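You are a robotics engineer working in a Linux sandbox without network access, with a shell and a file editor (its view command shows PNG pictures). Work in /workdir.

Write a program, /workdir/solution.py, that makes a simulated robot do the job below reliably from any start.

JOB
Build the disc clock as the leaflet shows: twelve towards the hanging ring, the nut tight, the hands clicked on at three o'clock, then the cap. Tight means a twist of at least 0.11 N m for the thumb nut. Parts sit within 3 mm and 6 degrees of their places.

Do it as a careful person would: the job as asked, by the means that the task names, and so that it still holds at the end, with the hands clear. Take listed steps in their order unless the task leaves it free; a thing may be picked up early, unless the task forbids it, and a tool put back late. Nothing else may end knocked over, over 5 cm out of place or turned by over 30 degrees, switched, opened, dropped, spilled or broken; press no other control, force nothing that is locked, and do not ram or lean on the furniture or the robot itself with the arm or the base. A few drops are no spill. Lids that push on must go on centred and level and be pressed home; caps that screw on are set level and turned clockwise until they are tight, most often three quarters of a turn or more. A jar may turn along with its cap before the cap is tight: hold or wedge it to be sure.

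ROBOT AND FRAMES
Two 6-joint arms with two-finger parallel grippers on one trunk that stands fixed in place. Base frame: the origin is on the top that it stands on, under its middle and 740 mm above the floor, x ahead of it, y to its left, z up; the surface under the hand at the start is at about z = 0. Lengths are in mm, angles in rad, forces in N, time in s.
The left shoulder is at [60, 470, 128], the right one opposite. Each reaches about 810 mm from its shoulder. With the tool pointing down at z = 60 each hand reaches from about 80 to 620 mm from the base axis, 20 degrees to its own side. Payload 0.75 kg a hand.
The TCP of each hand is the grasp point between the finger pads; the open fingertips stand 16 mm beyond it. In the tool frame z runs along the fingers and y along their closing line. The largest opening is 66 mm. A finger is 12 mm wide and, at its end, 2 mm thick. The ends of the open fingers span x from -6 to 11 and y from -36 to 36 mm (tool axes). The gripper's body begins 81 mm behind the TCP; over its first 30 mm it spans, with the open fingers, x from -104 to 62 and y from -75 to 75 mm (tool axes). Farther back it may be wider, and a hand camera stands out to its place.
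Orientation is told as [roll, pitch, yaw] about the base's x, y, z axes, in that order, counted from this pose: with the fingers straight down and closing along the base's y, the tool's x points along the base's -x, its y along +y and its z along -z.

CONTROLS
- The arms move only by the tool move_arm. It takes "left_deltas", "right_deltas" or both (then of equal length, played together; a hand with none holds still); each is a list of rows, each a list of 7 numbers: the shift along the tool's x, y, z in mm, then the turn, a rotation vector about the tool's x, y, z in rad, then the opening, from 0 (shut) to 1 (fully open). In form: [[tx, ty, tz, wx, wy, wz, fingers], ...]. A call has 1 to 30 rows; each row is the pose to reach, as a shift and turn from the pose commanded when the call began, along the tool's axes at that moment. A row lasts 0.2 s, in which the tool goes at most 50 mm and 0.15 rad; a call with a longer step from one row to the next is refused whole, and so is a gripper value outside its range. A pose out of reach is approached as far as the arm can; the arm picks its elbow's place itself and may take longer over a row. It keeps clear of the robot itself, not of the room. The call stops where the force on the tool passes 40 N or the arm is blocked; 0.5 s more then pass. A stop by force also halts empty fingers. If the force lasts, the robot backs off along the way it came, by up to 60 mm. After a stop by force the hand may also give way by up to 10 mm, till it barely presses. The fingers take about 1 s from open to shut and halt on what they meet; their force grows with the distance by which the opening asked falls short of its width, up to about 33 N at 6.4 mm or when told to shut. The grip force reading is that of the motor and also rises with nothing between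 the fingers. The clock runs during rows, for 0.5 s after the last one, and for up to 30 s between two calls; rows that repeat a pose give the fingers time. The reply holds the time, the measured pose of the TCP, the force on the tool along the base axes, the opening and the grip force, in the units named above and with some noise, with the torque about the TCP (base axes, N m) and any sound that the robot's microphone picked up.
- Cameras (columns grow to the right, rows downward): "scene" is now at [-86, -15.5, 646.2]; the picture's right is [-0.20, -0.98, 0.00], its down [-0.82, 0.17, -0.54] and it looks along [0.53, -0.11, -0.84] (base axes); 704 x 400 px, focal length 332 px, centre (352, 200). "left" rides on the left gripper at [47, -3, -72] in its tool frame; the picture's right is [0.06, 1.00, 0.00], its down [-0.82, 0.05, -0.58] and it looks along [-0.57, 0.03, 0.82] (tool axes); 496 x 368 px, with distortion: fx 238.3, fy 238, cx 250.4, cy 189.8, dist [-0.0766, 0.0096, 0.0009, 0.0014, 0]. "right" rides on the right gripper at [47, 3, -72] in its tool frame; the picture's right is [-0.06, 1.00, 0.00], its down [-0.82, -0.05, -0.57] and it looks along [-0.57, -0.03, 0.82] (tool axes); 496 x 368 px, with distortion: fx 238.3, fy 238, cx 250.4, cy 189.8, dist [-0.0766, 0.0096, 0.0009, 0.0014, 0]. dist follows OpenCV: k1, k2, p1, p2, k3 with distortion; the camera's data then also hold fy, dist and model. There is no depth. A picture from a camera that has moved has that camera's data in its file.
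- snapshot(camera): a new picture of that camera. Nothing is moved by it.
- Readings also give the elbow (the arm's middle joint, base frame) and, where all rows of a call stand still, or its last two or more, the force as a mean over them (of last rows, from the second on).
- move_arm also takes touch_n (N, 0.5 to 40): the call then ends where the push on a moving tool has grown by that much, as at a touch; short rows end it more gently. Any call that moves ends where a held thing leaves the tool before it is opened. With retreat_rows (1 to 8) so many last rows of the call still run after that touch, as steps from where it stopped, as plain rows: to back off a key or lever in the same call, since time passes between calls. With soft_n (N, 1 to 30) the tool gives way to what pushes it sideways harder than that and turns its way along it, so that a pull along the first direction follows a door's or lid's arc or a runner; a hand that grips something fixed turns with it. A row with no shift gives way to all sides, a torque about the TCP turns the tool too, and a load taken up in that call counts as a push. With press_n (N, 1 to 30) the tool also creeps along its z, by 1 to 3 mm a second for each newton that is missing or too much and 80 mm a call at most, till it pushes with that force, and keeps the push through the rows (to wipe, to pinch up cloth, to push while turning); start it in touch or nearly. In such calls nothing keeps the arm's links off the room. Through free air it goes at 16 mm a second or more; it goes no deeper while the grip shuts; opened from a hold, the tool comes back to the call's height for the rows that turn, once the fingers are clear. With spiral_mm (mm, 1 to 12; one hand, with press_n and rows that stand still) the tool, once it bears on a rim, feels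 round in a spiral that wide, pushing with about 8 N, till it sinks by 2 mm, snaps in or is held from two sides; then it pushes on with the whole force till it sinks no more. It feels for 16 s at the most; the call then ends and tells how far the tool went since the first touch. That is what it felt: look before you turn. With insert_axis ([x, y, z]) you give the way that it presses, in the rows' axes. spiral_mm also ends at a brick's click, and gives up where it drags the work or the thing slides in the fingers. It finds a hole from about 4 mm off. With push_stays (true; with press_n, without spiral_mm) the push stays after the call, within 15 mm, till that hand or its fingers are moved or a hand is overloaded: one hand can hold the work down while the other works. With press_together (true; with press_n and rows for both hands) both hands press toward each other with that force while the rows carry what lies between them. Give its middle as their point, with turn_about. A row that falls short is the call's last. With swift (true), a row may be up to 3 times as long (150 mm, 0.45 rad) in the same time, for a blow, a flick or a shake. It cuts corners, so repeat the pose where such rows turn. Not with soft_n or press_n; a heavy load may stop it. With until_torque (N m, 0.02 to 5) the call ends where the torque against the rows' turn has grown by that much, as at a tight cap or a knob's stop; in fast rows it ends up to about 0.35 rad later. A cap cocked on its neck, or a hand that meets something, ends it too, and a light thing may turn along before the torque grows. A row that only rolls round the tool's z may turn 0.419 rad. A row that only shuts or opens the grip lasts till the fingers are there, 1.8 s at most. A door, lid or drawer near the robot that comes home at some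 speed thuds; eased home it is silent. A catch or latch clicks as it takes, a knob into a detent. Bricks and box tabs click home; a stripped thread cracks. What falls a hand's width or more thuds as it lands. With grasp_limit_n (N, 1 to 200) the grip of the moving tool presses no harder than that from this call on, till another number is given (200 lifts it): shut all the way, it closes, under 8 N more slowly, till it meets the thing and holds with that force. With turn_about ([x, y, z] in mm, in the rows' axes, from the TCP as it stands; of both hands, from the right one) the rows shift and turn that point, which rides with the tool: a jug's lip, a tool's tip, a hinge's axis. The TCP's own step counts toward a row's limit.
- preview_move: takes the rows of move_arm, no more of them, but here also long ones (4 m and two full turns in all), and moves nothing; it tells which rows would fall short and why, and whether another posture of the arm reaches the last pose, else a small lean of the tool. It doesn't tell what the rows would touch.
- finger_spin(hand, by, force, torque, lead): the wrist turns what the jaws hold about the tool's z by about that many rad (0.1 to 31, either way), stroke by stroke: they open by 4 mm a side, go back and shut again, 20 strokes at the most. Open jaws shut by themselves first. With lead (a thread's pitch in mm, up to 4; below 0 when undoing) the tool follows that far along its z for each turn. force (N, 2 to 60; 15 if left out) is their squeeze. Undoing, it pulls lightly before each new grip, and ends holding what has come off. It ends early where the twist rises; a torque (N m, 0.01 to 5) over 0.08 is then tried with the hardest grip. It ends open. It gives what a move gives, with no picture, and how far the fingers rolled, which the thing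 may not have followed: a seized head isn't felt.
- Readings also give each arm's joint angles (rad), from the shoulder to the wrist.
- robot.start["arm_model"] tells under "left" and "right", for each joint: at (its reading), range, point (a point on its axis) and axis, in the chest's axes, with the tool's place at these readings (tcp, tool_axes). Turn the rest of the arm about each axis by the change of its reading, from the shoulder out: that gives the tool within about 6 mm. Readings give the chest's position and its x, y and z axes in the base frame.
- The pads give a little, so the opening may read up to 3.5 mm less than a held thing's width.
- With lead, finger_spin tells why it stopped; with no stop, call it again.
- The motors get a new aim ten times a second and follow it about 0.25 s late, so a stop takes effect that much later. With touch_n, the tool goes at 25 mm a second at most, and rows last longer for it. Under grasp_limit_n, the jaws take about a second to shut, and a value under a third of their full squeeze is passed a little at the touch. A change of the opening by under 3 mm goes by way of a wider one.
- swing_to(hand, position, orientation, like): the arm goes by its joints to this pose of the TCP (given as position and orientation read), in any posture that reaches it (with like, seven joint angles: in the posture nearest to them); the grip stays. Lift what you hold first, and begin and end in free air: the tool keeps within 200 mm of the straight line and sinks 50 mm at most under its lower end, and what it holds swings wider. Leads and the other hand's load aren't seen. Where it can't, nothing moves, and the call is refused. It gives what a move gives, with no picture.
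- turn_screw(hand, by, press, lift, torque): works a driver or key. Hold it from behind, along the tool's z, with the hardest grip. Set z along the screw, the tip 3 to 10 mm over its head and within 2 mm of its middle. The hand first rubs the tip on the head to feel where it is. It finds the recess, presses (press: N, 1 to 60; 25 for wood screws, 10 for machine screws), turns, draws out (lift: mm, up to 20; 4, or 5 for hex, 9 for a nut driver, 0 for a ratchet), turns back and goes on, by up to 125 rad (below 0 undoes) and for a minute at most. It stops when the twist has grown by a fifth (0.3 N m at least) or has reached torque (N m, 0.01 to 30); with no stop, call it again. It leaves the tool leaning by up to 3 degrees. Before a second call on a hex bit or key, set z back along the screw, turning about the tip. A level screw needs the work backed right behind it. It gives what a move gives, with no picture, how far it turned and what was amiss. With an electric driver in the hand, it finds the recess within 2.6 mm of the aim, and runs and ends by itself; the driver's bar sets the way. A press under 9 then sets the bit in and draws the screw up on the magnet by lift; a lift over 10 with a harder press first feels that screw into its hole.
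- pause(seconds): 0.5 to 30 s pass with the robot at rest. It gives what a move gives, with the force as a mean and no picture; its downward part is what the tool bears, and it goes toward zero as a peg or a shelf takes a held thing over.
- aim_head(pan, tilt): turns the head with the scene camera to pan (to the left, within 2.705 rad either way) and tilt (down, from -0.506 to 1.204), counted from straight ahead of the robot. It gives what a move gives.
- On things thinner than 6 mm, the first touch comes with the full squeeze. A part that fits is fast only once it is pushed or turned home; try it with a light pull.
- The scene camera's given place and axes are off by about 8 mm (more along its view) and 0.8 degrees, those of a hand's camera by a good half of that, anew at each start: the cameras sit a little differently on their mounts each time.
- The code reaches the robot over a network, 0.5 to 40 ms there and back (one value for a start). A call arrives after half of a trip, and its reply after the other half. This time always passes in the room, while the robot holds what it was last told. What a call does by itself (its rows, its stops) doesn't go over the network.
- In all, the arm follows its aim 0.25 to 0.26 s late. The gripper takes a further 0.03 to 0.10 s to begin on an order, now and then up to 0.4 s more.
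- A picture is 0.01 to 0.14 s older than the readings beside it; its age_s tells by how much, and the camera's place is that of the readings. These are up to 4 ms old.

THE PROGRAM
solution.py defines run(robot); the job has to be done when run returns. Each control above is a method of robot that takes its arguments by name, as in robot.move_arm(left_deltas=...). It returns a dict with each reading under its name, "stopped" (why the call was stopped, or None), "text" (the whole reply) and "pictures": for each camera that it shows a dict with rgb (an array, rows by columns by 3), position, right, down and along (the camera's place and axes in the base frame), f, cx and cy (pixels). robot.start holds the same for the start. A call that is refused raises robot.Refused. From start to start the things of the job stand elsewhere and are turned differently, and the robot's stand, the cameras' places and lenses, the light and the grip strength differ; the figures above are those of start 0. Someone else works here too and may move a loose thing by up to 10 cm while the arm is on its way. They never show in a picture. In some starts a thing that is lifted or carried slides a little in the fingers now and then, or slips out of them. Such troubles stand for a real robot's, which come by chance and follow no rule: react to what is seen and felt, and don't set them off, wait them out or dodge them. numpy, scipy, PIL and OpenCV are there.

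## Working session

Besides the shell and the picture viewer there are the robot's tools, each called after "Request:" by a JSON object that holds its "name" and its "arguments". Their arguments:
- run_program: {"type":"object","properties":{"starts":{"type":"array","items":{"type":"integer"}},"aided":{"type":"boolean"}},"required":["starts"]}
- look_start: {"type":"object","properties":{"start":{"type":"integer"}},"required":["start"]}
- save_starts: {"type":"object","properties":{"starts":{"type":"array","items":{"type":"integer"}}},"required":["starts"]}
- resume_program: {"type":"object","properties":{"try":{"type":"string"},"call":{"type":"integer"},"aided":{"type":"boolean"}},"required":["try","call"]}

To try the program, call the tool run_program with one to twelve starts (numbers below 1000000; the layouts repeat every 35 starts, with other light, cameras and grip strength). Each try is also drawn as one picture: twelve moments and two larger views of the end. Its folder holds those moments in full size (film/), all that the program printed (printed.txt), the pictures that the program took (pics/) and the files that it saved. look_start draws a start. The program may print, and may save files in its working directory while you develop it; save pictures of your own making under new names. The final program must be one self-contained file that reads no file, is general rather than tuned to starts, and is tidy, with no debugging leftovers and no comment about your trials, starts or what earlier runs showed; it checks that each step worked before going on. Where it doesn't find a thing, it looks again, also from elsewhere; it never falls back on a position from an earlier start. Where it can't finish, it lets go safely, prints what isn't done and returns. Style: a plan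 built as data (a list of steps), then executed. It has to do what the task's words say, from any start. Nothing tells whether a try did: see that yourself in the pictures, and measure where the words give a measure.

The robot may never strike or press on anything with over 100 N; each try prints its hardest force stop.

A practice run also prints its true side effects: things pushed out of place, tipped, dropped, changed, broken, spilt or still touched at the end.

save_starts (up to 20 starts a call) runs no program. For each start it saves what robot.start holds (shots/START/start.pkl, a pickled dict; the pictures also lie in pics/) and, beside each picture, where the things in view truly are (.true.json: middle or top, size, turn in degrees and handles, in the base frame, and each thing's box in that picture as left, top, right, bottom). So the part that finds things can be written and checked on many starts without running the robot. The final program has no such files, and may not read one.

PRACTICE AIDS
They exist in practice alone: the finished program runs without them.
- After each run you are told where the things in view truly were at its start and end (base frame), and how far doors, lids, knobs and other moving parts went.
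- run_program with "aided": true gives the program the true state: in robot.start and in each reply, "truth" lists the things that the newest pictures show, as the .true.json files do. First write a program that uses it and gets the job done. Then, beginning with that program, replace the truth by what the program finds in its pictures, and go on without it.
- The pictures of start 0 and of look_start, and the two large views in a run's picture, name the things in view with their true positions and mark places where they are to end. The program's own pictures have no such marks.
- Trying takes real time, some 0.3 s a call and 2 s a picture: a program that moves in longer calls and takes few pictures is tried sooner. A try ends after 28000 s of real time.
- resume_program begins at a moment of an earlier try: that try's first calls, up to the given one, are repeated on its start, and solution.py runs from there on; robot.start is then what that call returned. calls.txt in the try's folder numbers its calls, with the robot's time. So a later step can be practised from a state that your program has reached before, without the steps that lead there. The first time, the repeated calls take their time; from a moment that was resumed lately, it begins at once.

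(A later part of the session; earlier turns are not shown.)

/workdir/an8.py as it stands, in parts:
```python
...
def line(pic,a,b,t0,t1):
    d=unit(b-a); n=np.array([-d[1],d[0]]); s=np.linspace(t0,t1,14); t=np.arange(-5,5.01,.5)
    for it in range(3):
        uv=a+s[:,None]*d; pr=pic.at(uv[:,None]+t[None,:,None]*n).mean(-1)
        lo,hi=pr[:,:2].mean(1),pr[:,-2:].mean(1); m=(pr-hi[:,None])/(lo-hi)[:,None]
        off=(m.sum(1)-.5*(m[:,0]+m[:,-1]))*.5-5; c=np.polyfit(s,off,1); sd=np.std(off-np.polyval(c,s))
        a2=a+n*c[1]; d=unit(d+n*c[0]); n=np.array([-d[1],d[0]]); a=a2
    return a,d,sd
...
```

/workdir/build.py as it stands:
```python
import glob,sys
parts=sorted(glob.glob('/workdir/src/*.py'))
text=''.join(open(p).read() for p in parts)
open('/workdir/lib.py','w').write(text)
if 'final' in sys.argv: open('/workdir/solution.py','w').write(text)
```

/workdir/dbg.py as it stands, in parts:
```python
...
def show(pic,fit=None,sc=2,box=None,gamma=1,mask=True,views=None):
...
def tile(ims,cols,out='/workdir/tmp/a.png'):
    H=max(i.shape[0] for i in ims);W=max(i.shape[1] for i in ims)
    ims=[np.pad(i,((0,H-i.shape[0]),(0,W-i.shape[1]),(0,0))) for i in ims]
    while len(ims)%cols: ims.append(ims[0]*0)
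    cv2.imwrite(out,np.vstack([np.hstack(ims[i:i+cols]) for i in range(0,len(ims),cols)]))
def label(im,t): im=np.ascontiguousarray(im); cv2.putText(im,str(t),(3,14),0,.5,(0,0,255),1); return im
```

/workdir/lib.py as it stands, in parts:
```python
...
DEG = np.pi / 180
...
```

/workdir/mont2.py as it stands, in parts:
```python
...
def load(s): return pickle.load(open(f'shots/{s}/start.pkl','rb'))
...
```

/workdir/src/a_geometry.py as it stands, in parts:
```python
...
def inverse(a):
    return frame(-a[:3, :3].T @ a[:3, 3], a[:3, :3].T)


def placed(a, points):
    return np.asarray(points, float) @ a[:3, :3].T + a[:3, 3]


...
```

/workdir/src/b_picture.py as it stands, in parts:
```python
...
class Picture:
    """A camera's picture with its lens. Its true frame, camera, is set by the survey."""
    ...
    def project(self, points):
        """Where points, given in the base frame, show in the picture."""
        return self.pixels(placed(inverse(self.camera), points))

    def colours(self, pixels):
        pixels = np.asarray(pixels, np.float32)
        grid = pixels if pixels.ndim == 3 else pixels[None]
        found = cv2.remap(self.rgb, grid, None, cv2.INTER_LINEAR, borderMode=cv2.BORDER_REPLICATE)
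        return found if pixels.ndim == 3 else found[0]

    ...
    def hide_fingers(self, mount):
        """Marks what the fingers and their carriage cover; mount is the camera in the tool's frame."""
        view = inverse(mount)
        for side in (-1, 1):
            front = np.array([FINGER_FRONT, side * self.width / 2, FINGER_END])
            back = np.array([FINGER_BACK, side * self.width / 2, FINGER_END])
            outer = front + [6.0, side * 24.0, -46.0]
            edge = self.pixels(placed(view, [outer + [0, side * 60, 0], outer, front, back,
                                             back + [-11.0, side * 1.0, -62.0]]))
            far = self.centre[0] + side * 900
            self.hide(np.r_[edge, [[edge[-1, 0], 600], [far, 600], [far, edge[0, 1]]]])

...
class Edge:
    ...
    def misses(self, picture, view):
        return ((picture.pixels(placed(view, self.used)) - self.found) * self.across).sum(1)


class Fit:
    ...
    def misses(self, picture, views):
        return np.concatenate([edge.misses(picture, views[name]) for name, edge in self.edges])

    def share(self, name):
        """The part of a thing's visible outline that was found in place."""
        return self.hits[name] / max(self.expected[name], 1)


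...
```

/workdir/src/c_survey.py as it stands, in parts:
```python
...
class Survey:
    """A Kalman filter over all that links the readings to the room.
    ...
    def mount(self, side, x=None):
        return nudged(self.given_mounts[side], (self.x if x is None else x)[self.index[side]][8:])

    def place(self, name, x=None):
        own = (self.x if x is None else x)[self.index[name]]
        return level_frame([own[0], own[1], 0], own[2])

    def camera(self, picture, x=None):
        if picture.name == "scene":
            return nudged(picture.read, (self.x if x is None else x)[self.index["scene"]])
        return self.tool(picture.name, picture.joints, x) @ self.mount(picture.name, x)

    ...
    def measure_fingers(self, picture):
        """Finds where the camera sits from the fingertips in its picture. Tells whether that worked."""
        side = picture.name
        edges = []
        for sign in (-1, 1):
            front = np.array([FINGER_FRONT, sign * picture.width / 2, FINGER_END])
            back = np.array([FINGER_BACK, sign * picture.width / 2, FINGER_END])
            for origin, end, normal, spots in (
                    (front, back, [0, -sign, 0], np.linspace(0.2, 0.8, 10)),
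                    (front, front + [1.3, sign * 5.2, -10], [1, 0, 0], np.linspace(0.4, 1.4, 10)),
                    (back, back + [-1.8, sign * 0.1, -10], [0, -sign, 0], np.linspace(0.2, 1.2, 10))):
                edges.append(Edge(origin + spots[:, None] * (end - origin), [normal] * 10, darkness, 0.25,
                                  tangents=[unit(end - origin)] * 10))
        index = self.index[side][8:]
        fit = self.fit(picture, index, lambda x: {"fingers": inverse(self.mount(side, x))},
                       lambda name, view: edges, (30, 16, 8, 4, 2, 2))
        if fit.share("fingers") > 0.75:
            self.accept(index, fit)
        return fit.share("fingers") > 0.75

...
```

View /workdir/start0/pics/000_scene.png

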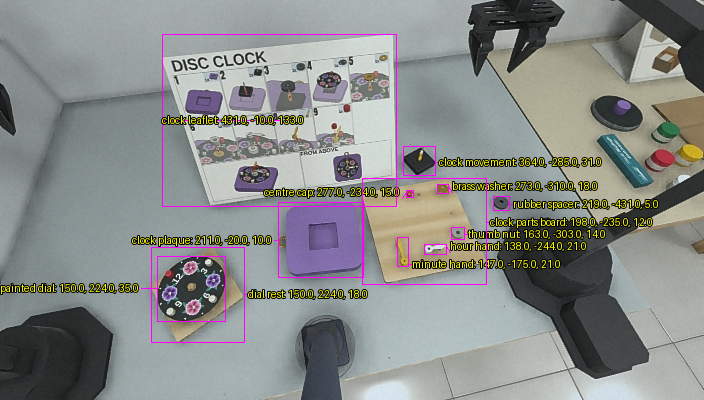

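```bash
cd /workdir && python3 - <<'E'
import pickle
from dbg import *
SV=pickle.load(open('tmp/sv.pkl','rb'))
for s in SV:
    print(s,[(i,t,p.name[0]) for i,(t,p) in enumerate(SV[s][:-1])])
L,MV,st=pickle.load(open('runs/006_start4/log.pkl','rb'))
for t in st['truth']: print(t)
E
ls runs; cat tab.py | head -30
```

```text
1 [(0, 'scene', 's'), (1, 'board', 'r'), (2, 'board', 'r'), (3, 'board', 'r'), (4, 'board', 'r'), (5, 'plaque g0.6', 'r'), (6, 'plaque g0.36', 'r'), (7, 'plaque g0.2', 'r'), (8, 'plaque g0.0', 'r'), (9, 'plaque g1', 'r'), (10, 'plaque w0 1', 'r'), (11, 'plaque w0 -1', 'r'), (12, 'plaque w1 1', 'r'), (13, 'plaque w1 -1', 'r'), (14, 'plaque w2 1', 'r'), (15, 'plaque w2 -1', 'r'), (16, 'plaque w3 1', 'r'), (17, 'plaque w3 -1', 'r'), (18, 'plaque w4 1', 'r'), (19, 'plaque w4 -1', 'r'), (20, 'plaque w5 1', 'r'), (21, 'plaque w5 -1', 'r'), (22, 'plaque yaw0.8', 'r'), (23, 'plaque yaw1.6', 'r'), (24, 'plaque yaw2.4', 'r'), (25, 'plaque yaw3.1', 'r'), (26, 'plaque yaw2.0', 'r'), (27, 'plaque yaw0', 'r'), (28, 'plaque yaw-0.8', 'r'), (29, 'plaque yaw-1.5', 'r'), (30, 'plaque yaw0', 'r'), (31, 'plaque pos', 'r'), (32, 'plaque pos', 'r'), (33, 'plaque pos', 'r'), (34, 'plaque pos', 'r'), (35, 'plaque pos', 'l'), (36, 'plaque g0.36', 'l'), (37, 'plaque g0.0', 'l'), (38, 'plaque g1', 'l'), (39, 'plaque yaw-1.2', 'l'), (40, 'plaque yaw-2.4', 'l'), (41, 'plaque yaw0', 'l'), (42, 'plaque yaw1.2', 'l'), (43, 'plaque yaw0', 'l'), (44, 'dial', 'l'), (45, 'dial', 'l'), (46, 'dial', 'l'), (47, 'dial', 'l')]
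4 [(0, 'scene', 's'), (1, 'board', 'r'), (2, 'board', 'r'), (3, 'board', 'r'), (4, 'board', 'r'), (5, 'plaque g0.6', 'r'), (6, 'plaque g0.36', 'r'), (7, 'plaque g0.2', 'r'), (8, 'plaque g0.0', 'r'), (9, 'plaque g1', 'r'), (10, 'plaque w0 1', 'r'), (11, 'plaque w0 -1', 'r'), (12, 'plaque w1 1', 'r'), (13, 'plaque w1 -1', 'r'), (14, 'plaque w2 1', 'r'), (15, 'plaque w2 -1', 'r'), (16, 'plaque w3 1', 'r'), (17, 'plaque w3 -1', 'r'), (18, 'plaque w4 1', 'r'), (19, 'plaque w4 -1', 'r'), (20, 'plaque w5 1', 'r'), (21, 'plaque w5 -1', 'r'), (22, 'plaque yaw0.8', 'r'), (23, 'plaque yaw1.6', 'r'), (24, 'plaque yaw2.4', 'r'), (25, 'plaque yaw3.1', 'r'), (26, 'plaque yaw2.0', 'r'), (27, 'plaque yaw0', 'r'), (28, 'plaque yaw-0.8', 'r'), (29, 'plaque yaw-1.5', 'r'), (30, 'plaque yaw0', 'r'), (31, 'plaque pos', 'r'), (32, 'plaque pos', 'r'), (33, 'plaque pos', 'r'), (34, 'plaque pos', 'r'), (35, 'plaque pos', 'l'), (36, 'plaque g0.36', 'l'), (37, 'plaque g0.0', 'l'), (38, 'plaque g1', 'l'), (39, 'plaque yaw-1.2', 'l'), (40, 'plaque yaw-2.4', 'l'), (41, 'plaque yaw0', 'l'), (42, 'plaque yaw1.2', 'l'), (43, 'plaque yaw0', 'l'), (44, 'dial', 'l'), (45, 'dial', 'l'), (46, 'dial', 'l'), (47, 'dial', 'l')]
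12 [(0, 'scene', 's'), (1, 'board', 'r'), (2, 'board', 'r'), (3, 'board', 'r'), (4, 'board', 'r'), (5, 'plaque g0.6', 'r'), (6, 'plaque g0.36', 'r'), (7, 'plaque g0.2', 'r'), (8, 'plaque g0.0', 'r'), (9, 'plaque g1', 'r'), (10, 'plaque w0 1', 'r'), (11, 'plaque w0 -1', 'r'), (12, 'plaque w1 1', 'r'), (13, 'plaque w1 -1', 'r'), (14, 'plaque w2 1', 'r'), (15, 'plaque w2 -1', 'r'), (16, 'plaque w3 1', 'r'), (17, 'plaque w3 -1', 'r'), (18, 'plaque w4 1', 'r'), (19, 'plaque w4 -1', 'r'), (20, 'plaque w5 1', 'r'), (21, 'plaque w5 -1', 'r'), (22, 'plaque yaw0.8', 'r'), (23, 'plaque yaw1.6', 'r'), (24, 'plaque yaw2.4', 'r'), (25, 'plaque yaw3.1', 'r'), (26, 'plaque yaw2.0', 'r'), (27, 'plaque yaw0', 'r'), (28, 'plaque yaw-0.8', 'r'), (29, 'plaque yaw-1.5', 'r'), (30, 'plaque yaw0', 'r'), (31, 'plaque pos', 'r'), (32, 'plaque pos', 'r'), (33, 'plaque pos', 'r'), (34, 'plaque pos', 'r'), (35, 'plaque pos', 'l'), (36, 'plaque g0.36', 'l'), (37, 'plaque g0.0', 'l'), (38, 'plaque g1', 'l'), (39, 'plaque yaw-1.2', 'l'), (40, 'plaque yaw-2.4', 'l'), (41, 'plaque yaw0', 'l'), (42, 'plaque yaw1.2', 'l'), (43, 'plaque yaw0', 'l'), (44, 'dial', 'l'), (45, 'dial', 'l'), (46, 'dial', 'l'), (47, 'dial', 'l')]
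{'name': 'clock plaque', 'centre': [177.0, 36.0, 10.0], 'size': [150.0, 168.0, 20.0], 'yaw': -79.0, 'tilt': 0, 'foot_top_z': [0.0, 20.0]}
{'name': 'rubber spacer', 'centre': [31.0, -138.0, 5.0], 'size': [32.0, 32.0, 9.0], 'yaw': -83.0, 'tilt': 0, 'foot_top_z': [0.0, 9.0]}
{'name': 'painted dial', 'centre': [212.0, 232.0, 35.0], 'size': [120.0, 120.0, 11.0], 'yaw': -70.0, 'tilt': 0, 'foot_top_z': [30.0, 41.0]}
{'name': 'brass washer', 'centre': [273.0, -260.0, 18.0], 'size': [25.0, 25.0, 2.0], 'yaw': -90.0, 'tilt': 0, 'foot_top_z': [17.0, 19.0]}
{'name': 'clock movement', 'centre': [65.0, -214.0, 35.0], 'size': [56.0, 56.0, 61.0], 'yaw': 179.0, 'tilt': 11, 'foot_top_z': [0.0, 70.0]}
{'name': 'thumb nut', 'centre': [160.0, -246.0, 14.0], 'size': [24.0, 24.0, 9.0], 'yaw': -160.0, 'tilt': 0, 'foot_top_z': [9.0, 18.0]}
{'name': 'hour hand', 'centre': [138.0, -194.0, 21.0], 'size': [44.0, 15.0, 8.0], 'yaw': -90.0, 'tilt': 0, 'foot_top_z': [17.0, 25.0]}
{'name': 'minute hand', 'centre': [147.0, -125.0, 21.0], 'size': [15.0, 62.0, 8.0], 'yaw': -90.0, 'tilt': 0, 'foot_top_z': [17.0, 25.0]}
{'name': 'centre cap', 'centre': [175.0, -210.0, 15.0], 'size': [13.0, 13.0, 11.0], 'yaw': 10.0, 'tilt': 0, 'foot_top_z': [9.0, 20.0]}
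{'name': 'clock leaflet', 'centre': [437.0, 15.0, 133.0], 'size': [420.0, 193.0, 265.0], 'yaw': -95.0, 'tilt': 0, 'foot_top_z': [0.0, 265.0]}
{'name': 'clock parts board', 'centre': [198.0, -185.0, 12.0], 'size': [210.0, 210.0, 23.0], 'yaw': -90.0, 'tilt': 0, 'foot_top_z': [0.0, 23.0]}
{'name': 'dial rest', 'centre': [212.0, 232.0, 18.0], 'size': [130.0, 130.0, 36.0], 'yaw': -95.0, 'tilt': 0, 'foot_top_z': [0.0, 36.0]}
{'name': 'brush box', 'centre': [270.0, -723.0, 10.0], 'size': [150.0, 36.0, 20.0], 'yaw': 1.0, 'tilt': 0, 'foot_top_z': [0.0, 20.0]}
002_start1
004_start0
005_start0
006_start1
006_start12
006_start4
007_start3
007_start9
008_start2
008_start26
008_start5
009_start2
009_start5
import json,glob,pickle
names=['clock plaque','clock movement','rubber spacer','painted dial','dial rest','brass washer','thumb nut','hour hand','minute hand','centre cap','clock parts board','clock leaflet']
T={}
for s in range(35):
    d={}
    for c in ['scene','left','right']:
        for t in json.load(open(f'shots/{s}/pics/000_{c}.true.json'))['things']: d[t['name']]=t
    T[s]=d
allnames=set(n for d in T.values() for n in d); print(allnames)
for grp in (names[:5],names[5:10]):
  print(grp)
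  for s in range(35):
    r=f'{s:2d} '
    for n in grp:
        t=T[s].get(n)
        r+= (f"|{t['centre'][0]:4.0f},{t['centre'][1]:4.0f},{t['centre'][2]:2.0f} y{t['yaw']:4.0f}"+(f" t{t['tilt']}" if t['tilt'] else '')) if t else '| --- '
    print(r)
for s in range(35):
    d=pickle.load(open(f'shots/{s}/start.pkl','rb'))
    print(s,[(T[s][n]['centre'][:2],T[s][n]['yaw']) for n in names[10:] if n in T[s]],d['left_position'],d['right_position'],d['head pan, tilt'], d['pictures']['scene']['f'])
for n in names: print(n,set(tuple(T[s][n]['size']) for s in T if n in T[s]))
```

```bash
cd /workdir && python3 - <<'E'
import pickle
from dbg import *
SV=pickle.load(open('tmp/sv.pkl','rb'))
ims=[label(show(SV[s][i][1],None,1.5,mask=False),f'{s} {i}') for s,i in ((4,1),(4,3),(4,9),(4,44))]
tile(ims,2)
E
```

```text
(no output)
```

View /workdir/tmp/a.png

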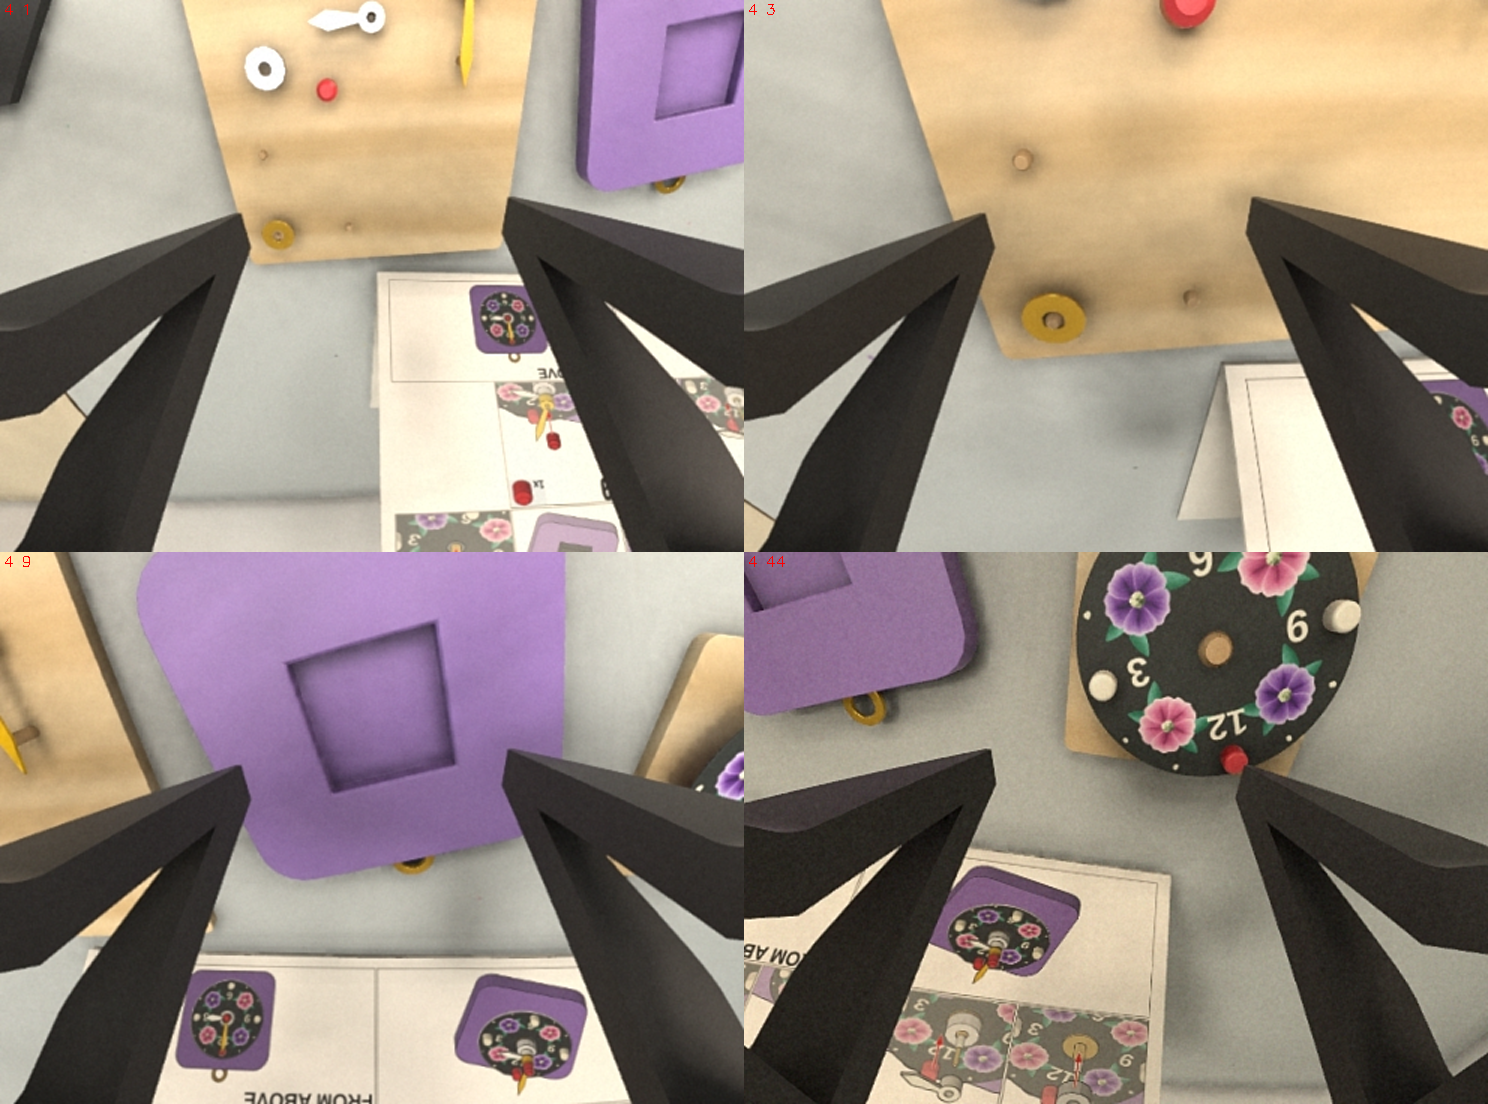

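```bash
cd /workdir && cat >> dbg.py <<'E'
def ortho(pic,place,z,half,res=0.25):
    a=np.arange(-half,half,res)+res/2; X,Y=np.meshgrid(a,-a)
    P=placed(place,np.stack([X,Y,np.full_like(X,z)],-1)); px=pic.project(P)
    return np.ascontiguousarray(np.clip(pic.colours(px),0,255).astype('u1')[:,:,::-1])
def gridon(im,half,res,step=10):
    for v in np.arange(-half//step*step,half+1,step):
        k=int(round((v+half)/res)); 
        cv2.line(im,(k,0),(k,6),(0,255,0),1); cv2.line(im,(0,k),(6,k),(0,255,0),1)
    return im
E
python3 - <<'E'
import pickle
from dbg import *
SV=pickle.load(open('tmp/sv.pkl','rb'))
ims=[]
for s in (1,4,12):
  S=SV[s][-1]; pl=S.place('plaque')
  for i in (9,31,32,33,34,38):
    pic=SV[s][i][1]
    im=ortho(pic,pl,20,40,0.25).astype(float).mean(2)
    eye=placed(inverse(pl),pic.camera[:3,3])
    px=im[130:190].mean(0); py=im[:,130:190].mean(1)
    def ed(p):
        g=np.gradient(p); a=np.argsort(-np.abs(g))
        out=[]
        for k in range(2,len(g)-2):
            if abs(g[k])>=abs(g[k-2:k+3]).max() and abs(g[k])>0.8: out.append((round((k+.5)*.25-40,1),round(g[k],1)))
        return out
    print(s,i,eye,ed(px),'|',ed(py[::-1]))
    if s==4: ims.append(label(ortho(pic,pl,20,40,0.25),i))
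tile(ims,3)
E
```

```text
1 9 [ -0.05 -35.83 169.36] [(-28.4, np.float64(-6.3)), (-26.9, np.float64(2.2)), (-24.6, np.float64(1.7)), (-22.6, np.float64(0.8)), (20.6, np.float64(-1.0)), (23.4, np.float64(-1.5)), (26.4, np.float64(-3.5)), (28.4, np.float64(6.5))] | [(-29.1, np.float64(-8.2)), (-27.6, np.float64(3.4)), (-23.4, np.float64(1.2)), (17.9, np.float64(-0.8)), (20.6, np.float64(-1.5)), (24.9, np.float64(-1.1)), (27.6, np.float64(5.5))]
1 31 [ -2.79 -36.92 133.07] [(-28.1, np.float64(-9.6)), (-26.4, np.float64(4.8)), (-24.1, np.float64(1.8)), (-20.6, np.float64(0.8)), (18.9, np.float64(-0.9)), (20.1, np.float64(-1.1)), (23.6, np.float64(-1.7)), (26.1, np.float64(-2.3)), (28.4, np.float64(6.8))] | [(-29.6, np.float64(-9.5)), (-27.6, np.float64(3.2)), (-23.6, np.float64(1.3)), (19.6, np.float64(-1.6)), (20.4, np.float64(-1.6)), (24.4, np.float64(-1.4)), (27.4, np.float64(6.4)), (29.9, np.float64(-1.0))]
1 32 [ -1.59 -37.88 222.47] [(-28.4, np.float64(-4.7)), (-26.4, np.float64(1.3)), (-23.4, np.float64(1.3)), (22.1, np.float64(-1.4)), (23.1, np.float64(-1.3)), (26.9, np.float64(-4.1)), (29.1, np.float64(7.1))] | [(-29.6, np.float64(-8.4)), (-27.6, np.float64(2.7)), (-25.1, np.float64(1.7)), (-22.4, np.float64(1.1)), (21.1, np.float64(-1.6)), (25.1, np.float64(-1.7)), (25.4, np.float64(-1.7)), (27.9, np.float64(4.8))]
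1 33 [ 37.2  -11.54 158.79] [(-27.9, np.float64(-10.9)), (-24.9, np.float64(8.6)), (-22.4, np.float64(1.5)), (21.6, np.float64(-0.8)), (27.4, np.float64(-3.1)), (29.1, np.float64(8.0))] | [(20.6, np.float64(-1.1)), (22.6, np.float64(-1.8)), (26.1, np.float64(-2.4)), (28.1, np.float64(7.8))]
1 34 [ 56.76 -48.41 161.02] [(-27.6, np.float64(-7.6)), (-23.9, np.float64(5.1)), (-21.4, np.float64(1.4)), (25.1, np.float64(-1.6)), (26.1, np.float64(-1.8)), (29.1, np.float64(5.5))] | [(-29.6, np.float64(-8.1)), (-26.6, np.float64(2.2)), (-25.9, np.float64(2.2)), (-23.4, np.float64(1.8)), (11.9, np.float64(-2.9)), (12.6, np.float64(-3.1)), (13.6, np.float64(-2.8)), (16.1, np.float64(-1.0)), (17.1, np.float64(-0.9))]
1 38 [  0.95 -48.31 169.26] [(-28.4, np.float64(-12.8)), (-26.6, np.float64(4.6)), (-24.1, np.float64(1.7)), (-22.4, np.float64(1.9)), (-19.6, np.float64(0.9)), (-18.6, np.float64(0.9)), (18.6, np.float64(-0.9)), (19.9, np.float64(-0.8)), (23.1, np.float64(-2.2)), (26.6, np.float64(-3.8)), (28.4, np.float64(9.4))] | [(-29.6, np.float64(-12.1)), (-27.9, np.float64(1.8)), (-25.4, np.float64(2.6)), (-23.6, np.float64(1.8)), (-22.6, np.float64(2.1)), (14.4, np.float64(-1.0)), (15.4, np.float64(-0.8)), (16.6, np.float64(-0.9)), (16.9, np.float64(-0.9)), (20.1, np.float64(-2.1)), (24.9, np.float64(-3.0)), (27.6, np.float64(8.9)), (29.9, np.float64(-1.1))]
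4 9 [-41.27   7.42 165.05] [(-29.6, np.float64(-12.3)), (-26.4, np.float64(2.9)), (-24.1, np.float64(2.4)), (-21.6, np.float64(1.6)), (16.9, np.float64(-0.9)), (19.9, np.float64(-1.6)), (21.1, np.float64(-1.9)), (24.6, np.float64(-2.1)), (27.6, np.float64(8.7)), (30.1, np.float64(-1.3))] | [(-28.6, np.float64(-7.8)), (-26.4, np.float64(3.0)), (-23.4, np.float64(1.8)), (-20.9, np.float64(1.4)), (-19.4, np.float64(0.9)), (23.1, np.float64(-2.2)), (24.4, np.float64(-2.4)), (26.6, np.float64(-3.5)), (28.4, np.float64(8.5))]
4 31 [-40.58   9.69 129.35] [(-35.9, np.float64(-0.9)), (-29.6, np.float64(-14.0)), (-26.9, np.float64(3.4)), (-24.9, np.float64(2.7)), (-23.4, np.float64(2.4)), (-20.9, np.float64(1.1)), (16.1, np.float64(-1.0)), (17.6, np.float64(-1.1)), (20.1, np.float64(-1.7)), (21.4, np.float64(-1.4)), (23.9, np.float64(-3.2)), (25.6, np.float64(0.9)), (27.6, np.float64(8.9)), (29.9, np.float64(-2.4))] | [(-28.4, np.float64(-7.4)), (-26.1, np.float64(2.1)), (-22.9, np.float64(1.9)), (-20.9, np.float64(1.5)), (-19.1, np.float64(1.1)), (-16.9, np.float64(0.8)), (18.1, np.float64(-0.9)), (20.9, np.float64(-1.3)), (23.1, np.float64(-2.4)), (24.6, np.float64(-2.7)), (26.4, np.float64(-3.9)), (28.1, np.float64(11.5)), (29.4, np.float64(7.1))]
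4 32 [-40.49  10.01 210.12] [(-29.6, np.float64(-11.9)), (-26.9, np.float64(1.9)), (-25.4, np.float64(2.6)), (-19.9, np.float64(1.1)), (16.4, np.float64(-0.8)), (18.9, np.float64(-1.2)), (20.4, np.float64(-1.4)), (22.9, np.float64(-1.2)), (25.4, np.float64(-1.9)), (28.1, np.float64(7.1)), (30.1, np.float64(-1.5))] | [(-28.6, np.float64(-8.0)), (-26.6, np.float64(4.1)), (-23.9, np.float64(1.4)), (-22.9, np.float64(1.5)), (-21.9, np.float64(1.5)), (-19.4, np.float64(0.9)), (20.9, np.float64(-1.0)), (23.9, np.float64(-1.8)), (26.9, np.float64(-3.5)), (28.6, np.float64(8.7))]
4 33 [-21.55 -35.6  160.27] [(-27.4, np.float64(2.2)), (-25.4, np.float64(3.9)), (-22.4, np.float64(2.4)), (-19.6, np.float64(0.9)), (19.4, np.float64(-1.3)), (20.4, np.float64(-1.2)), (22.6, np.float64(-1.8)), (25.6, np.float64(-5.3)), (27.9, np.float64(11.3)), (30.1, np.float64(-1.9)), (35.9, np.float64(-0.9))] | [(-28.6, np.float64(-8.1)), (-27.4, np.float64(1.6)), (-26.1, np.float64(1.8)), (-25.1, np.float64(1.9)), (-22.6, np.float64(1.0)), (16.9, np.float64(-0.9)), (18.4, np.float64(-0.9)), (20.4, np.float64(-1.2)), (21.4, np.float64(-1.4)), (23.1, np.float64(-2.3)), (24.6, np.float64(-11.4)), (27.9, np.float64(16.8)), (29.4, np.float64(8.1)), (31.4, np.float64(-0.9))]
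4 34 [-60.79 -49.68 160.92] [(-29.6, np.float64(-10.2)), (-27.9, np.float64(1.3)), (-25.9, np.float64(2.3)), (-24.9, np.float64(1.9)), (-24.1, np.float64(1.9)), (-21.1, np.float64(0.9)), (5.9, np.float64(-2.6)), (6.9, np.float64(-2.5)), (8.6, np.float64(-2.4)), (9.9, np.float64(-2.9)), (10.9, np.float64(-2.3))] | [(-28.9, np.float64(-8.0)), (-27.4, np.float64(1.1)), (-25.9, np.float64(1.5)), (-24.1, np.float64(1.3)), (-9.6, np.float64(-3.0)), (-6.6, np.float64(0.8)), (-5.9, np.float64(0.8)), (-5.1, np.float64(1.0)), (18.1, np.float64(-0.8)), (21.4, np.float64(-2.0)), (23.9, np.float64(-7.1)), (25.9, np.float64(1.9)), (27.9, np.float64(9.8)), (29.4, np.float64(6.0))]
4 38 [-45.65   3.57 174.78] [(-29.6, np.float64(-11.9)), (-27.6, np.float64(1.4)), (-25.4, np.float64(2.7)), (-23.6, np.float64(2.0)), (-8.6, np.float64(-0.9)), (-2.1, np.float64(-1.0)), (1.4, np.float64(-0.8)), (5.4, np.float64(-0.8)), (17.1, np.float64(-0.8)), (18.6, np.float64(-1.4)), (20.9, np.float64(-1.9)), (24.6, np.float64(-4.8)), (27.9, np.float64(10.3)), (30.1, np.float64(-2.5))] | [(-28.9, np.float64(-8.1)), (-27.1, np.float64(3.3)), (-23.6, np.float64(1.9)), (-21.6, np.float64(1.3)), (-20.6, np.float64(1.1)), (-15.6, np.float64(1.0)), (17.1, np.float64(-0.9)), (19.1, np.float64(-0.8)), (22.1, np.float64(-1.8)), (24.1, np.float64(-2.5)), (26.4, np.float64(-8.2)), (28.4, np.float64(13.6))]
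12 9 [ -4.56 -45.24 167.72] [(-28.6, np.float64(-10.5)), (-26.9, np.float64(3.2)), (-24.6, np.float64(1.9)), (23.1, np.float64(-2.5)), (26.1, np.float64(-5.1)), (28.1, np.float64(10.9))] | [(-29.4, np.float64(-11.9)), (-27.4, np.float64(1.8)), (-25.1, np.float64(2.0)), (-23.1, np.float64(1.8)), (15.1, np.float64(-0.9)), (16.9, np.float64(-0.8)), (17.6, np.float64(-0.9)), (20.1, np.float64(-2.1)), (21.4, np.float64(-2.2)), (24.4, np.float64(1.0)), (28.1, np.float64(9.7)), (30.4, np.float64(-1.5))]
12 31 [ -7.46 -44.26 136.41] [(-28.4, np.float64(-9.0)), (-26.6, np.float64(2.5)), (-24.6, np.float64(1.9)), (-22.1, np.float64(1.2)), (-21.1, np.float64(1.2)), (23.4, np.float64(-2.9)), (25.6, np.float64(-3.5)), (28.1, np.float64(9.8))] | [(-29.4, np.float64(-13.7)), (-27.1, np.float64(2.7)), (-24.4, np.float64(1.3)), (-22.9, np.float64(2.1)), (0.4, np.float64(-1.0)), (18.9, np.float64(-2.2)), (23.9, np.float64(-1.4)), (25.4, np.float64(1.8)), (27.9, np.float64(9.4)), (30.1, np.float64(-1.6))]
12 32 [ -8.92 -44.37 216.79] [(-28.6, np.float64(-7.2)), (-26.6, np.float64(1.8)), (-23.6, np.float64(1.6)), (22.6, np.float64(-2.3)), (26.4, np.float64(-5.8)), (28.4, np.float64(10.9))] | [(-29.1, np.float64(-11.5)), (-27.1, np.float64(2.5)), (-24.4, np.float64(2.1)), (-22.6, np.float64(1.1)), (-20.4, np.float64(1.1)), (15.4, np.float64(-0.8)), (20.4, np.float64(-1.7)), (25.6, np.float64(-2.0)), (28.4, np.float64(5.7))]
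12 33 [ 30.84 -16.29 163.94] [(-28.1, np.float64(-14.2)), (-25.4, np.float64(10.6)), (-23.1, np.float64(1.8)), (24.6, np.float64(-2.6)), (26.9, np.float64(-4.9)), (28.4, np.float64(14.4))] | [(-27.6, np.float64(-10.2)), (-26.9, np.float64(8.9)), (-25.9, np.float64(7.3)), (-21.4, np.float64(2.2)), (-18.4, np.float64(0.9)), (17.9, np.float64(-0.9)), (19.6, np.float64(-1.6)), (21.9, np.float64(-2.2)), (28.4, np.float64(11.9)), (30.4, np.float64(-1.8))]
12 34 [ 52.2  -51.92 163.65] [(-28.1, np.float64(-8.5)), (-25.9, np.float64(-1.3)), (-24.1, np.float64(4.8)), (-21.6, np.float64(1.6)), (8.4, np.float64(1.3)), (25.4, np.float64(-1.7)), (28.6, np.float64(7.6))] | [(-29.1, np.float64(-9.7)), (-25.9, np.float64(2.4)), (-23.1, np.float64(1.9)), (-1.9, np.float64(-0.9)), (1.9, np.float64(-0.9)), (6.9, np.float64(-3.5)), (9.9, np.float64(-0.9)), (28.1, np.float64(1.6))]
12 38 [  3.03 -38.13 167.85] [(-28.4, np.float64(-9.5)), (-26.4, np.float64(5.4)), (-24.1, np.float64(1.8)), (-21.1, np.float64(1.0)), (23.4, np.float64(-2.1)), (25.9, np.float64(-7.1)), (28.6, np.float64(13.1))] | [(-29.4, np.float64(-11.2)), (-27.6, np.float64(3.1)), (-25.4, np.float64(2.4)), (-23.4, np.float64(1.7)), (-20.9, np.float64(0.9)), (18.1, np.float64(-1.1)), (19.6, np.float64(-1.8)), (22.1, np.float64(-1.5)), (25.1, np.float64(-2.0)), (27.9, np.float64(9.8)), (30.1, np.float64(-2.9))]
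```

View /workdir/tmp/a.png

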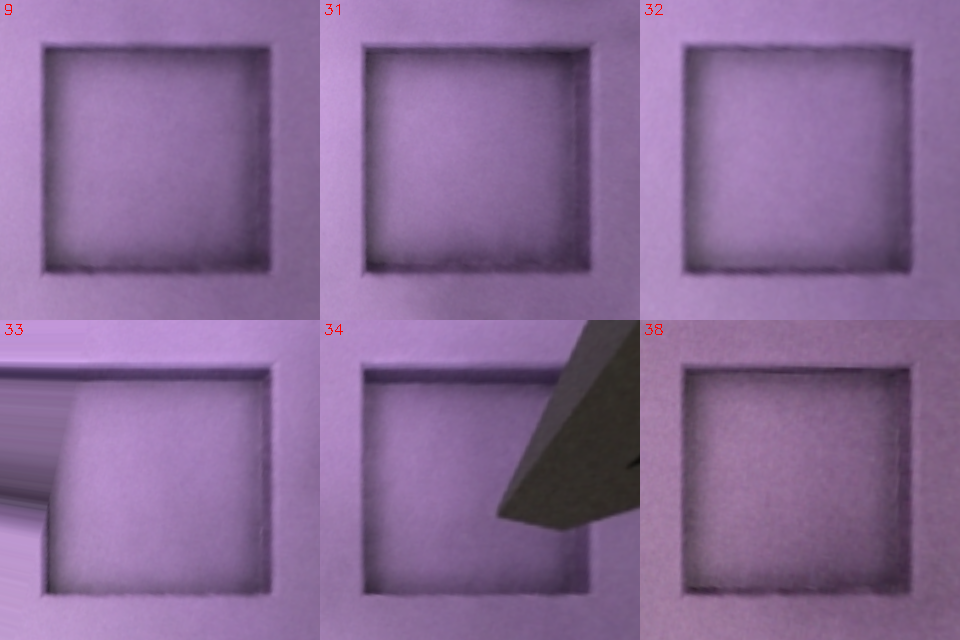

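```bash
cd /workdir && python3 - <<'E'
import json,pickle,numpy as np
for s in range(35):
    d={}
    for c in ['scene','left','right']:
        for t in json.load(open(f'shots/{s}/pics/000_{c}.true.json'))['things']: d[t['name']]=t
    f=lambda n:(lambda t:f"{t['centre'][0]:4.0f},{t['centre'][1]:4.0f} y{t['yaw']:4.0f} t{t['tilt']:<2d}")(d[n])
    print(f'{s:2d}',*[n[:2]+f(m) for n,m in (('P ','clock plaque'),('L ','clock leaflet'),('M ','clock movement'),('S ','rubber spacer'),('N ','thumb nut'),('C ','centre cap'),('B ','clock parts board'))])
st=pickle.load(open('shots/0/start.pkl','rb')); m=st['arm_model']['right']
for k in m: print(k,np.array(m[k]).round(2).tolist())
E
```

```text
 0 P  211, -20 y  -5 t0  L  431, -10 y -91 t0  M  364,-285 y-158 t0  S  219,-431 y -90 t0  N  163,-303 y   6 t0  C  277,-234 y -91 t0  B  198,-235 y -90 t0 
 1 P  161,  51 y-179 t0  L  433,  48 y -92 t0  M  386,-234 y-112 t0  S   81,-215 y-131 t20 N  191,-286 y  46 t0  C  282,-167 y 162 t0  B  198,-185 y -90 t0 
 2 P  156,  12 y -88 t0  L  389, -34 y -89 t0  M  221,-143 y  33 t0  S   61,-116 y  11 t0  N  125,-270 y 130 t0  C  127,-229 y -25 t0  B  141,-239 y -90 t0 
 3 P  234,  45 y-167 t0  L  438,  40 y -90 t0  M  297,-176 y  -7 t0  S   80,-297 y 105 t0  N  177,-269 y  29 t0  C  216,-174 y-120 t0  B  198,-185 y -90 t0 
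 4 P  177,  36 y -79 t0  L  437,  15 y -95 t0  M   65,-214 y 179 t11 S   31,-138 y -83 t0  N  160,-246 y-160 t0  C  175,-210 y  10 t0  B  198,-185 y -90 t0 
 5 P  205,  35 y 104 t0  L  435, 105 y -90 t0  M  405,-303 y  79 t0  S  318,-207 y-130 t17 N  200,-275 y -48 t0  C  276,-161 y 104 t0  B  198,-185 y -90 t0 Traceback (most recent call last):
  File "<stdin>", line 7, in <module>
  File "<stdin>", line 6, in <lambda>
KeyError: 'centre cap'
```

```bash
cd /workdir && python3 - <<'E'
import json,pickle,numpy as np
for s in range(6,35):
    d={}
    for c in ['scene','left','right']:
        for t in json.load(open(f'shots/{s}/pics/000_{c}.true.json'))['things']: d[t['name']]=t
    f=lambda n:(lambda t:f"{t['centre'][0]:3.0f},{t['centre'][1]:4.0f}"+(f"y{t['yaw']:4.0f}" if n[6:9] in('pla','lea') else '')+(f"t{t['tilt']:<2d}" if t['tilt'] else '   ') if t else '---')(d.get(n))
    print(f'{s:2d}',*[n[:1]+f(m) for n,m in (('P ','clock plaque'),('L ','clock leaflet'),('M ','clock movement'),('S ','rubber spacer'),('N ','thumb nut'),('C ','centre cap'),('B ','clock parts board'),('D','painted dial'))])
st=pickle.load(open('shots/0/start.pkl','rb')); m=st['arm_model']['right']
for k in m: print(k,np.array(m[k]).round(2).tolist())
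E
```

```text
 6 P219,  54y -77    L438,  40y -90    M337,-292    S 54,-179    N222,-287    C--- B198,-185    D149, 254   
 7 P158,  44y-172    L439,  21y -91    M 76,-279t10 S299,   0    N194,-260    C236,-225    B204,-186    D149, 252   
 8 P181,  34y -84    L438,  40y -90    M281,-113    S367,-266    N188,-267    C203,-161    B198,-185    D139, 235   
 9 P154,  47y   6    L440,   4y -89    M380,-283    S135,-278    N230,-253    C276,-169    B198,-185    D172, 260   
10 P183,  46y -85    L443,  39y -91    M131,-265    S290,-142    N201,-244    C238,-202    B205,-180    D194, 238   
11 P228,  39y-166    L444, 111y -88    M 91,-299t13 S325,-188    N192,-243    C184,-186    B198,-185    D180, 242   
12 P216, -10y 178    L433,   6y -88    M 58,-190t8  S107,-352t19 N176,-273    C209,-221    B198,-235    D152, 225   
13 P208,  36y -77    L430,  88y -87    M 43,-160    S226,-359    N156,-269    C232,-187    B198,-185    D187, 228   
14 P235,  55y  90    L433,  20y -90    M270,-362    S365,-289    N213,-243    C201,-195    B192,-169    D158, 270   
15 P205,  46y -19    L437,  56y -88    M379,-268    S199,-339    N210,-245    C191,-164    B198,-185    D167, 244   
16 P182,  39y 178    L439, 120y -87    M110,-307t11 S258,-169    N182,-278    C182,-195    B198,-185    D139, 251   
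17 P210, 100y -80    L444,  -9y -91    M324,-298    S132, -32    N213,-210    C--- B198,-135    D163, 290   
18 P160,  20y -92    L--- M 47,-277    S 33, -77t29 N140,-266    C174,-211    B142,-180    D103, 226   
19 P197,  55y -69    L441,  58y -92    M 46,-140    S295,-186    N213,-260    C241,-212    B198,-185    D150, 263   
20 P180,  40y-100    L426,   0y -91    M337,-279    S240,-334    N163,-269    C231,-185    B198,-185    D135, 270   
21 P206,  93y 101    L438,  90y -90    M255,-121    S337,-169    N177,-235    C174,-178    B198,-135    D163, 302   
22 P164, -10y -91    L435, -32y -91    M275,-140    S 39,-212    N213,-310    C--- B198,-235    D124, 207   
23 P167,  51y -78    L394,  30y -86    M319,-317    S131, -75t29 N104,-294t49 C116,-205    B148,-185    D 94, 262   
24 P188,  36y 108    L441,  66y -93    M 68,-249t9  S292,-363    N168,-289    C263,-187    B198,-185    D168, 243   
25 P187,  46y 175    L435,   7y -90    M235,-109    S163,-301t21 N216,-284    C213,-220    B198,-185    D133, 255   
26 P218, 109y-174    L444,  62y -87    M289,-111    S336,-201    N213,-210    C--- B198,-135    D192, 321   
27 P169,  19y -98    L383,  25y -92    M199,-140    S298,-253    N168,-338    C--- B147,-235    D139, 205   
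28 P191,  -4y 125    L437,  86y -86    M375,-308    S115,-335    N182,-318    C205,-216    B198,-235    D198, 206   
29 P216,  52y -93    L425,  26y -91    M224,-129    S178,-305t17 N213,-260    C--- B198,-185    D199, 264   
30 P196,  48y  -4    L423, 128y -92    M 75,-227t11 S336,-276    N186,-255    C243,-185    B198,-185    D136, 237   
31 P173,  98y -81    L439,  15y -84    M 67,-136t9  S 89,-279    N213,-210    C--- B198,-135    D149, 317   
32 P180,  21y -88    L444,  52y -92    M290,-138    S 70,-130    N228,-286    C202,-237    B198,-185    D199, 282   
33 P212,  63y -91    L444,  35y -88    M295, -86    S172,-356    N188,-209    C178,-168    B204,-164    D189, 274   
34 P168,  46y   7    L386,   5y -93    M 14,-251t9  S188,-324    N125,-269    C150,-215    B148,-185    D 88, 265   
at [0.24, -0.08, 0.0, 1.6, -0.0, 1.65, 0.24]
range [[-3.05, 3.05], [-1.82, 1.22], [0.0, 0.0], [0.03, 3.11], [-3.05, 3.05], [-1.83, 2.2], [-3.05, 3.05]]
point [[60.0, -470.0, -48.0], [60.0, -470.0, 0.0], [60.0, -470.0, 0.0], [93.7, -461.6, 303.9], [287.5, -413.3, 314.6], [384.4, -389.1, 319.9], [382.3, -389.9, 215.2]]
axis [[0.0, 0.0, 1.0], [-0.24, 0.97, 0.0], [0.0, 0.0, 0.0], [-0.24, 0.97, 0.0], [0.97, 0.24, 0.05], [-0.24, 0.97, -0.0], [-0.02, -0.01, -1.0]]Traceback (most recent call last):
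  File "<stdin>", line 9, in <module>
numpy._core._exceptions._UFuncOutputCastingError: Cannot cast ufunc 'multiply' output from dtype('float64') to dtype('bool') with casting rule 'same_kind'
```

```bash
cd /workdir && python3 - <<'E'
import re
p='src/c_survey.py'; t=open(p).read()
t=t.replace("front + [1.3, sign * 5.2, -10]","front + [1.82, sign * 4.49, -10]").replace("back + [-1.8, sign * 0.1, -10]","back + [-3.1, sign * 0.53, -10]")
open(p,'w').write(t)
p='src/b_picture.py'; t=open(p).read()
t=t.replace("front + [6.0, side * 24.0, -46.0]","front + [8.4, side * 20.7, -46.0]").replace("back + [-11.0, side * 1.0, -62.0]","back + [-12.4, side * 2.1, -40.0]")
open(p,'w').write(t)
E
python3 build.py; cat > t2.py <<'E'
from dbg import *
import lib
last=[]
_f=Survey.fit
def f(s,*a): r=_f(s,*a); last.append(r); return r
Survey.fit=f
ims=[]
for s in (1,4,12):
    L,MV,st=pickle.load(open(f'runs/006_start{s}/log.pkl','rb'))
    for i in (1,3,4,5,6,7,8,9,35,36,37,38,44):
        tag,h,p,r,_=L[i]; S=Survey(st)
        pic=Picture(h,p,r.get(h+'_gripper_width')); ok=S.measure_fingers(pic); F=last[-1]
        view=inverse(S.mount(h))
        print(s,i,h[0],round(pic.width,1),ok,round(F.share('fingers'),2),S.x[S.index[h]][8:11],S.x[S.index[h]][11:]/DEG,np.array([np.median(e.misses(pic,view)) if len(e.used) else 9 for n,e in F.edges]))
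        if s==4 and i in (3,5,6,7,8,36): pic.hide_fingers(S.mount(h)); ims.append(show(pic,F,1.2,gamma=.6))
tile(ims,3)
E
python3 t2.py
```

```text
1 1 r 66.0 True 1.0 [-7.16 -1.54  2.12] [-0.15  0.15  0.36] [ 0.07 -0.1  -0.17  0.09 -0.26 -0.19]
1 3 r 66.0 True 0.98 [-7.12 -1.61  2.1 ] [-0.18  0.12  0.36] [ 0.11 -0.13 -0.25  0.07 -0.26 -0.25]
1 4 r 66.0 True 0.9 [-6.96 -1.85  2.11] [-0.26  0.07  0.21] [ 0.09 -0.18 -0.2  -0.02 -0.83 -0.03]
1 5 r 39.9 True 1.0 [-7.32 -1.65  2.23] [-0.21  0.12  0.41] [ 0.03 -0.   -0.05 -0.03 -0.08 -0.1 ]
1 6 r 24.1 True 0.85 [-6.92 -1.71  1.57] [-0.19  0.02  0.3 ] [ 0.03  0.04  0.01 -0.06 -0.71  0.18]
1 7 r 12.9 False 0.65 [0. 0. 0.] [0. 0. 0.] [ -3.42 -14.91  -0.64   4.24   9.     6.94]
1 8 r 0.0 False 0.18 [0. 0. 0.] [0. 0. 0.] [-5.83  7.12 -4.12  9.    2.41  4.45]
1 9 r 66.0 True 0.93 [-7.11 -1.6   2.08] [-0.18  0.12  0.35] [ 0.07 -0.11 -0.24  0.05 -0.12 -0.22]
1 35 l 66.0 True 1.0 [-0.71  3.91  0.86] [-0.14  0.17  0.05] [ 0.07 -0.11 -0.57  0.05 -0.06 -0.27]
1 36 l 24.1 True 1.0 [-0.93  3.91  0.9 ] [-0.1   0.15  0.02] [ 0.04 -0.04 -0.19 -0.02  0.01  0.21]
1 37 l 0.0 False 0.53 [0. 0. 0.] [0. 0. 0.] [ 8.43 -5.05  8.94  9.    5.99  9.  ]
1 38 l 66.0 True 1.0 [-0.71  3.93  0.83] [-0.14  0.17  0.07] [ 0.09 -0.11 -0.5   0.05 -0.06 -0.26]
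1 44 l 66.0 True 1.0 [-0.73  3.87  0.82] [-0.15  0.19  0.04] [ 0.09 -0.11 -0.53  0.05 -0.06 -0.26]
4 1 r 66.0 True 1.0 [-6.23 -0.04  6.07] [-0.02  0.15  0.02] [ 0.11 -0.11 -0.31  0.18 -0.1  -0.31]
4 3 r 66.0 True 1.0 [-6.25 -0.06  6.04] [-0.03  0.16  0.  ] [ 0.13 -0.1  -0.32  0.2  -0.12 -0.38]
4 4 r 66.0 True 1.0 [-6.19 -0.03  5.98] [-0.04  0.13  0.03] [ 0.13 -0.12 -0.41  0.28 -0.06 -0.28]
4 5 r 40.0 True 0.97 [-6.28  0.03  5.9 ] [-0.03  0.13  0.13] [ 0.03  0.01 -0.06  0.1  -0.05 -0.2 ]
4 6 r 24.0 True 0.9 [-6.35 -0.06  6.12] [-0.12  0.09  0.17] [ 0.05  0.06  0.01 -0.01 -0.2  -0.06]
4 7 r 12.9 True 0.88 [-6.3  -0.21  6.19] [-0.2  -0.03  0.16] [ 0.06  0.09  0.27 -0.05 -0.07  0.08]
4 8 r 0.0 False 0.2 [0. 0. 0.] [0. 0. 0.] [-0.7  13.69  0.24  9.   14.72 -1.2 ]
4 9 r 66.0 True 1.0 [-6.22 -0.04  6.04] [-0.02  0.14  0.01] [ 0.1  -0.12 -0.39  0.17 -0.08 -0.36]
4 35 l 66.0 True 0.9 [-3.3   1.93  0.05] [ 0.24  0.08 -0.43] [ 0.02 -0.05 -0.66  0.07 -0.04 -0.42]
4 36 l 24.5 True 0.9 [-3.35  1.93 -0.33] [ 0.2   0.09 -0.31] [-0.02 -0.11 -0.08  0.04  0.5   0.02]
4 37 l 0.0 False 0.45 [0. 0. 0.] [0. 0. 0.] [ 9.    9.66  4.37 -4.22 13.8  -4.86]
4 38 l 66.0 True 0.97 [-3.3   1.8  -0.02] [ 0.16  0.1  -0.4 ] [ 0.11 -0.17 -0.38  0.13 -0.04 -0.46]
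4 44 l 66.0 True 0.98 [-3.32  1.75 -0.08] [ 0.12  0.14 -0.4 ] [ 0.11 -0.29 -0.32  0.06  0.03 -0.37]
12 1 r 65.9 True 1.0 [-3.67  4.77  0.93] [-0.17  0.16  0.13] [ 0.07 -0.14 -0.21  0.08 -0.08 -0.3 ]
12 3 r 65.9 True 1.0 [-3.64  4.74  0.92] [-0.17  0.14  0.11] [ 0.09 -0.15 -0.25  0.09 -0.07 -0.29]
12 4 r 65.9 True 0.98 [-3.61  4.74  0.8 ] [-0.16  0.13  0.09] [ 0.13 -0.11 -0.22  0.09 -0.06 -0.42]
12 5 r 40.0 True 0.87 [-3.71  4.7   0.6 ] [-0.27  0.17  0.18] [ 0.06 -0.03 -0.19 -0.01 -0.01 -0.05]
12 6 r 23.9 True 0.77 [-3.67  4.64  0.98] [-0.2   0.06  0.08] [ 0.06  0.03  0.   -0.16 -0.08  0.1 ]
12 7 r 13.0 False 0.68 [0. 0. 0.] [0. 0. 0.] [ 12.14 -12.92  13.95 -12.05  -1.91 -11.6 ]
12 8 r 0.0 False 0.43 [0. 0. 0.] [0. 0. 0.] [ 14.39   2.11  12.42   9.     9.   -13.84]
12 9 r 65.9 True 1.0 [-3.63  4.76  0.87] [-0.18  0.15  0.14] [ 0.09 -0.25 -0.23  0.09 -0.1  -0.3 ]
12 35 l 65.9 True 1.0 [-10.98  -0.11   8.06] [ 0.09  0.12 -0.27] [ 0.1  -0.2  -0.4   0.1  -0.21 -0.37]
12 36 l 23.5 True 0.87 [-10.97   0.04   7.77] [ 0.19  0.02 -0.25] [ 0.03 -0.07 -0.06  0.07  0.06 -0.02]
12 37 l 0.0 False 0.38 [0. 0. 0.] [0. 0. 0.] [ 9.    3.98 -1.5   1.99 -1.06  0.89]
12 38 l 65.9 True 0.98 [-10.93  -0.12   8.06] [ 0.08  0.1  -0.28] [ 0.11 -0.27 -0.36  0.08 -0.46 -0.25]
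12 44 l 65.9 True 0.97 [-10.9   -0.06   8.02] [ 0.07  0.09 -0.2 ] [ 0.1  -0.35 -0.34  0.14 -0.09 -0.24]
```

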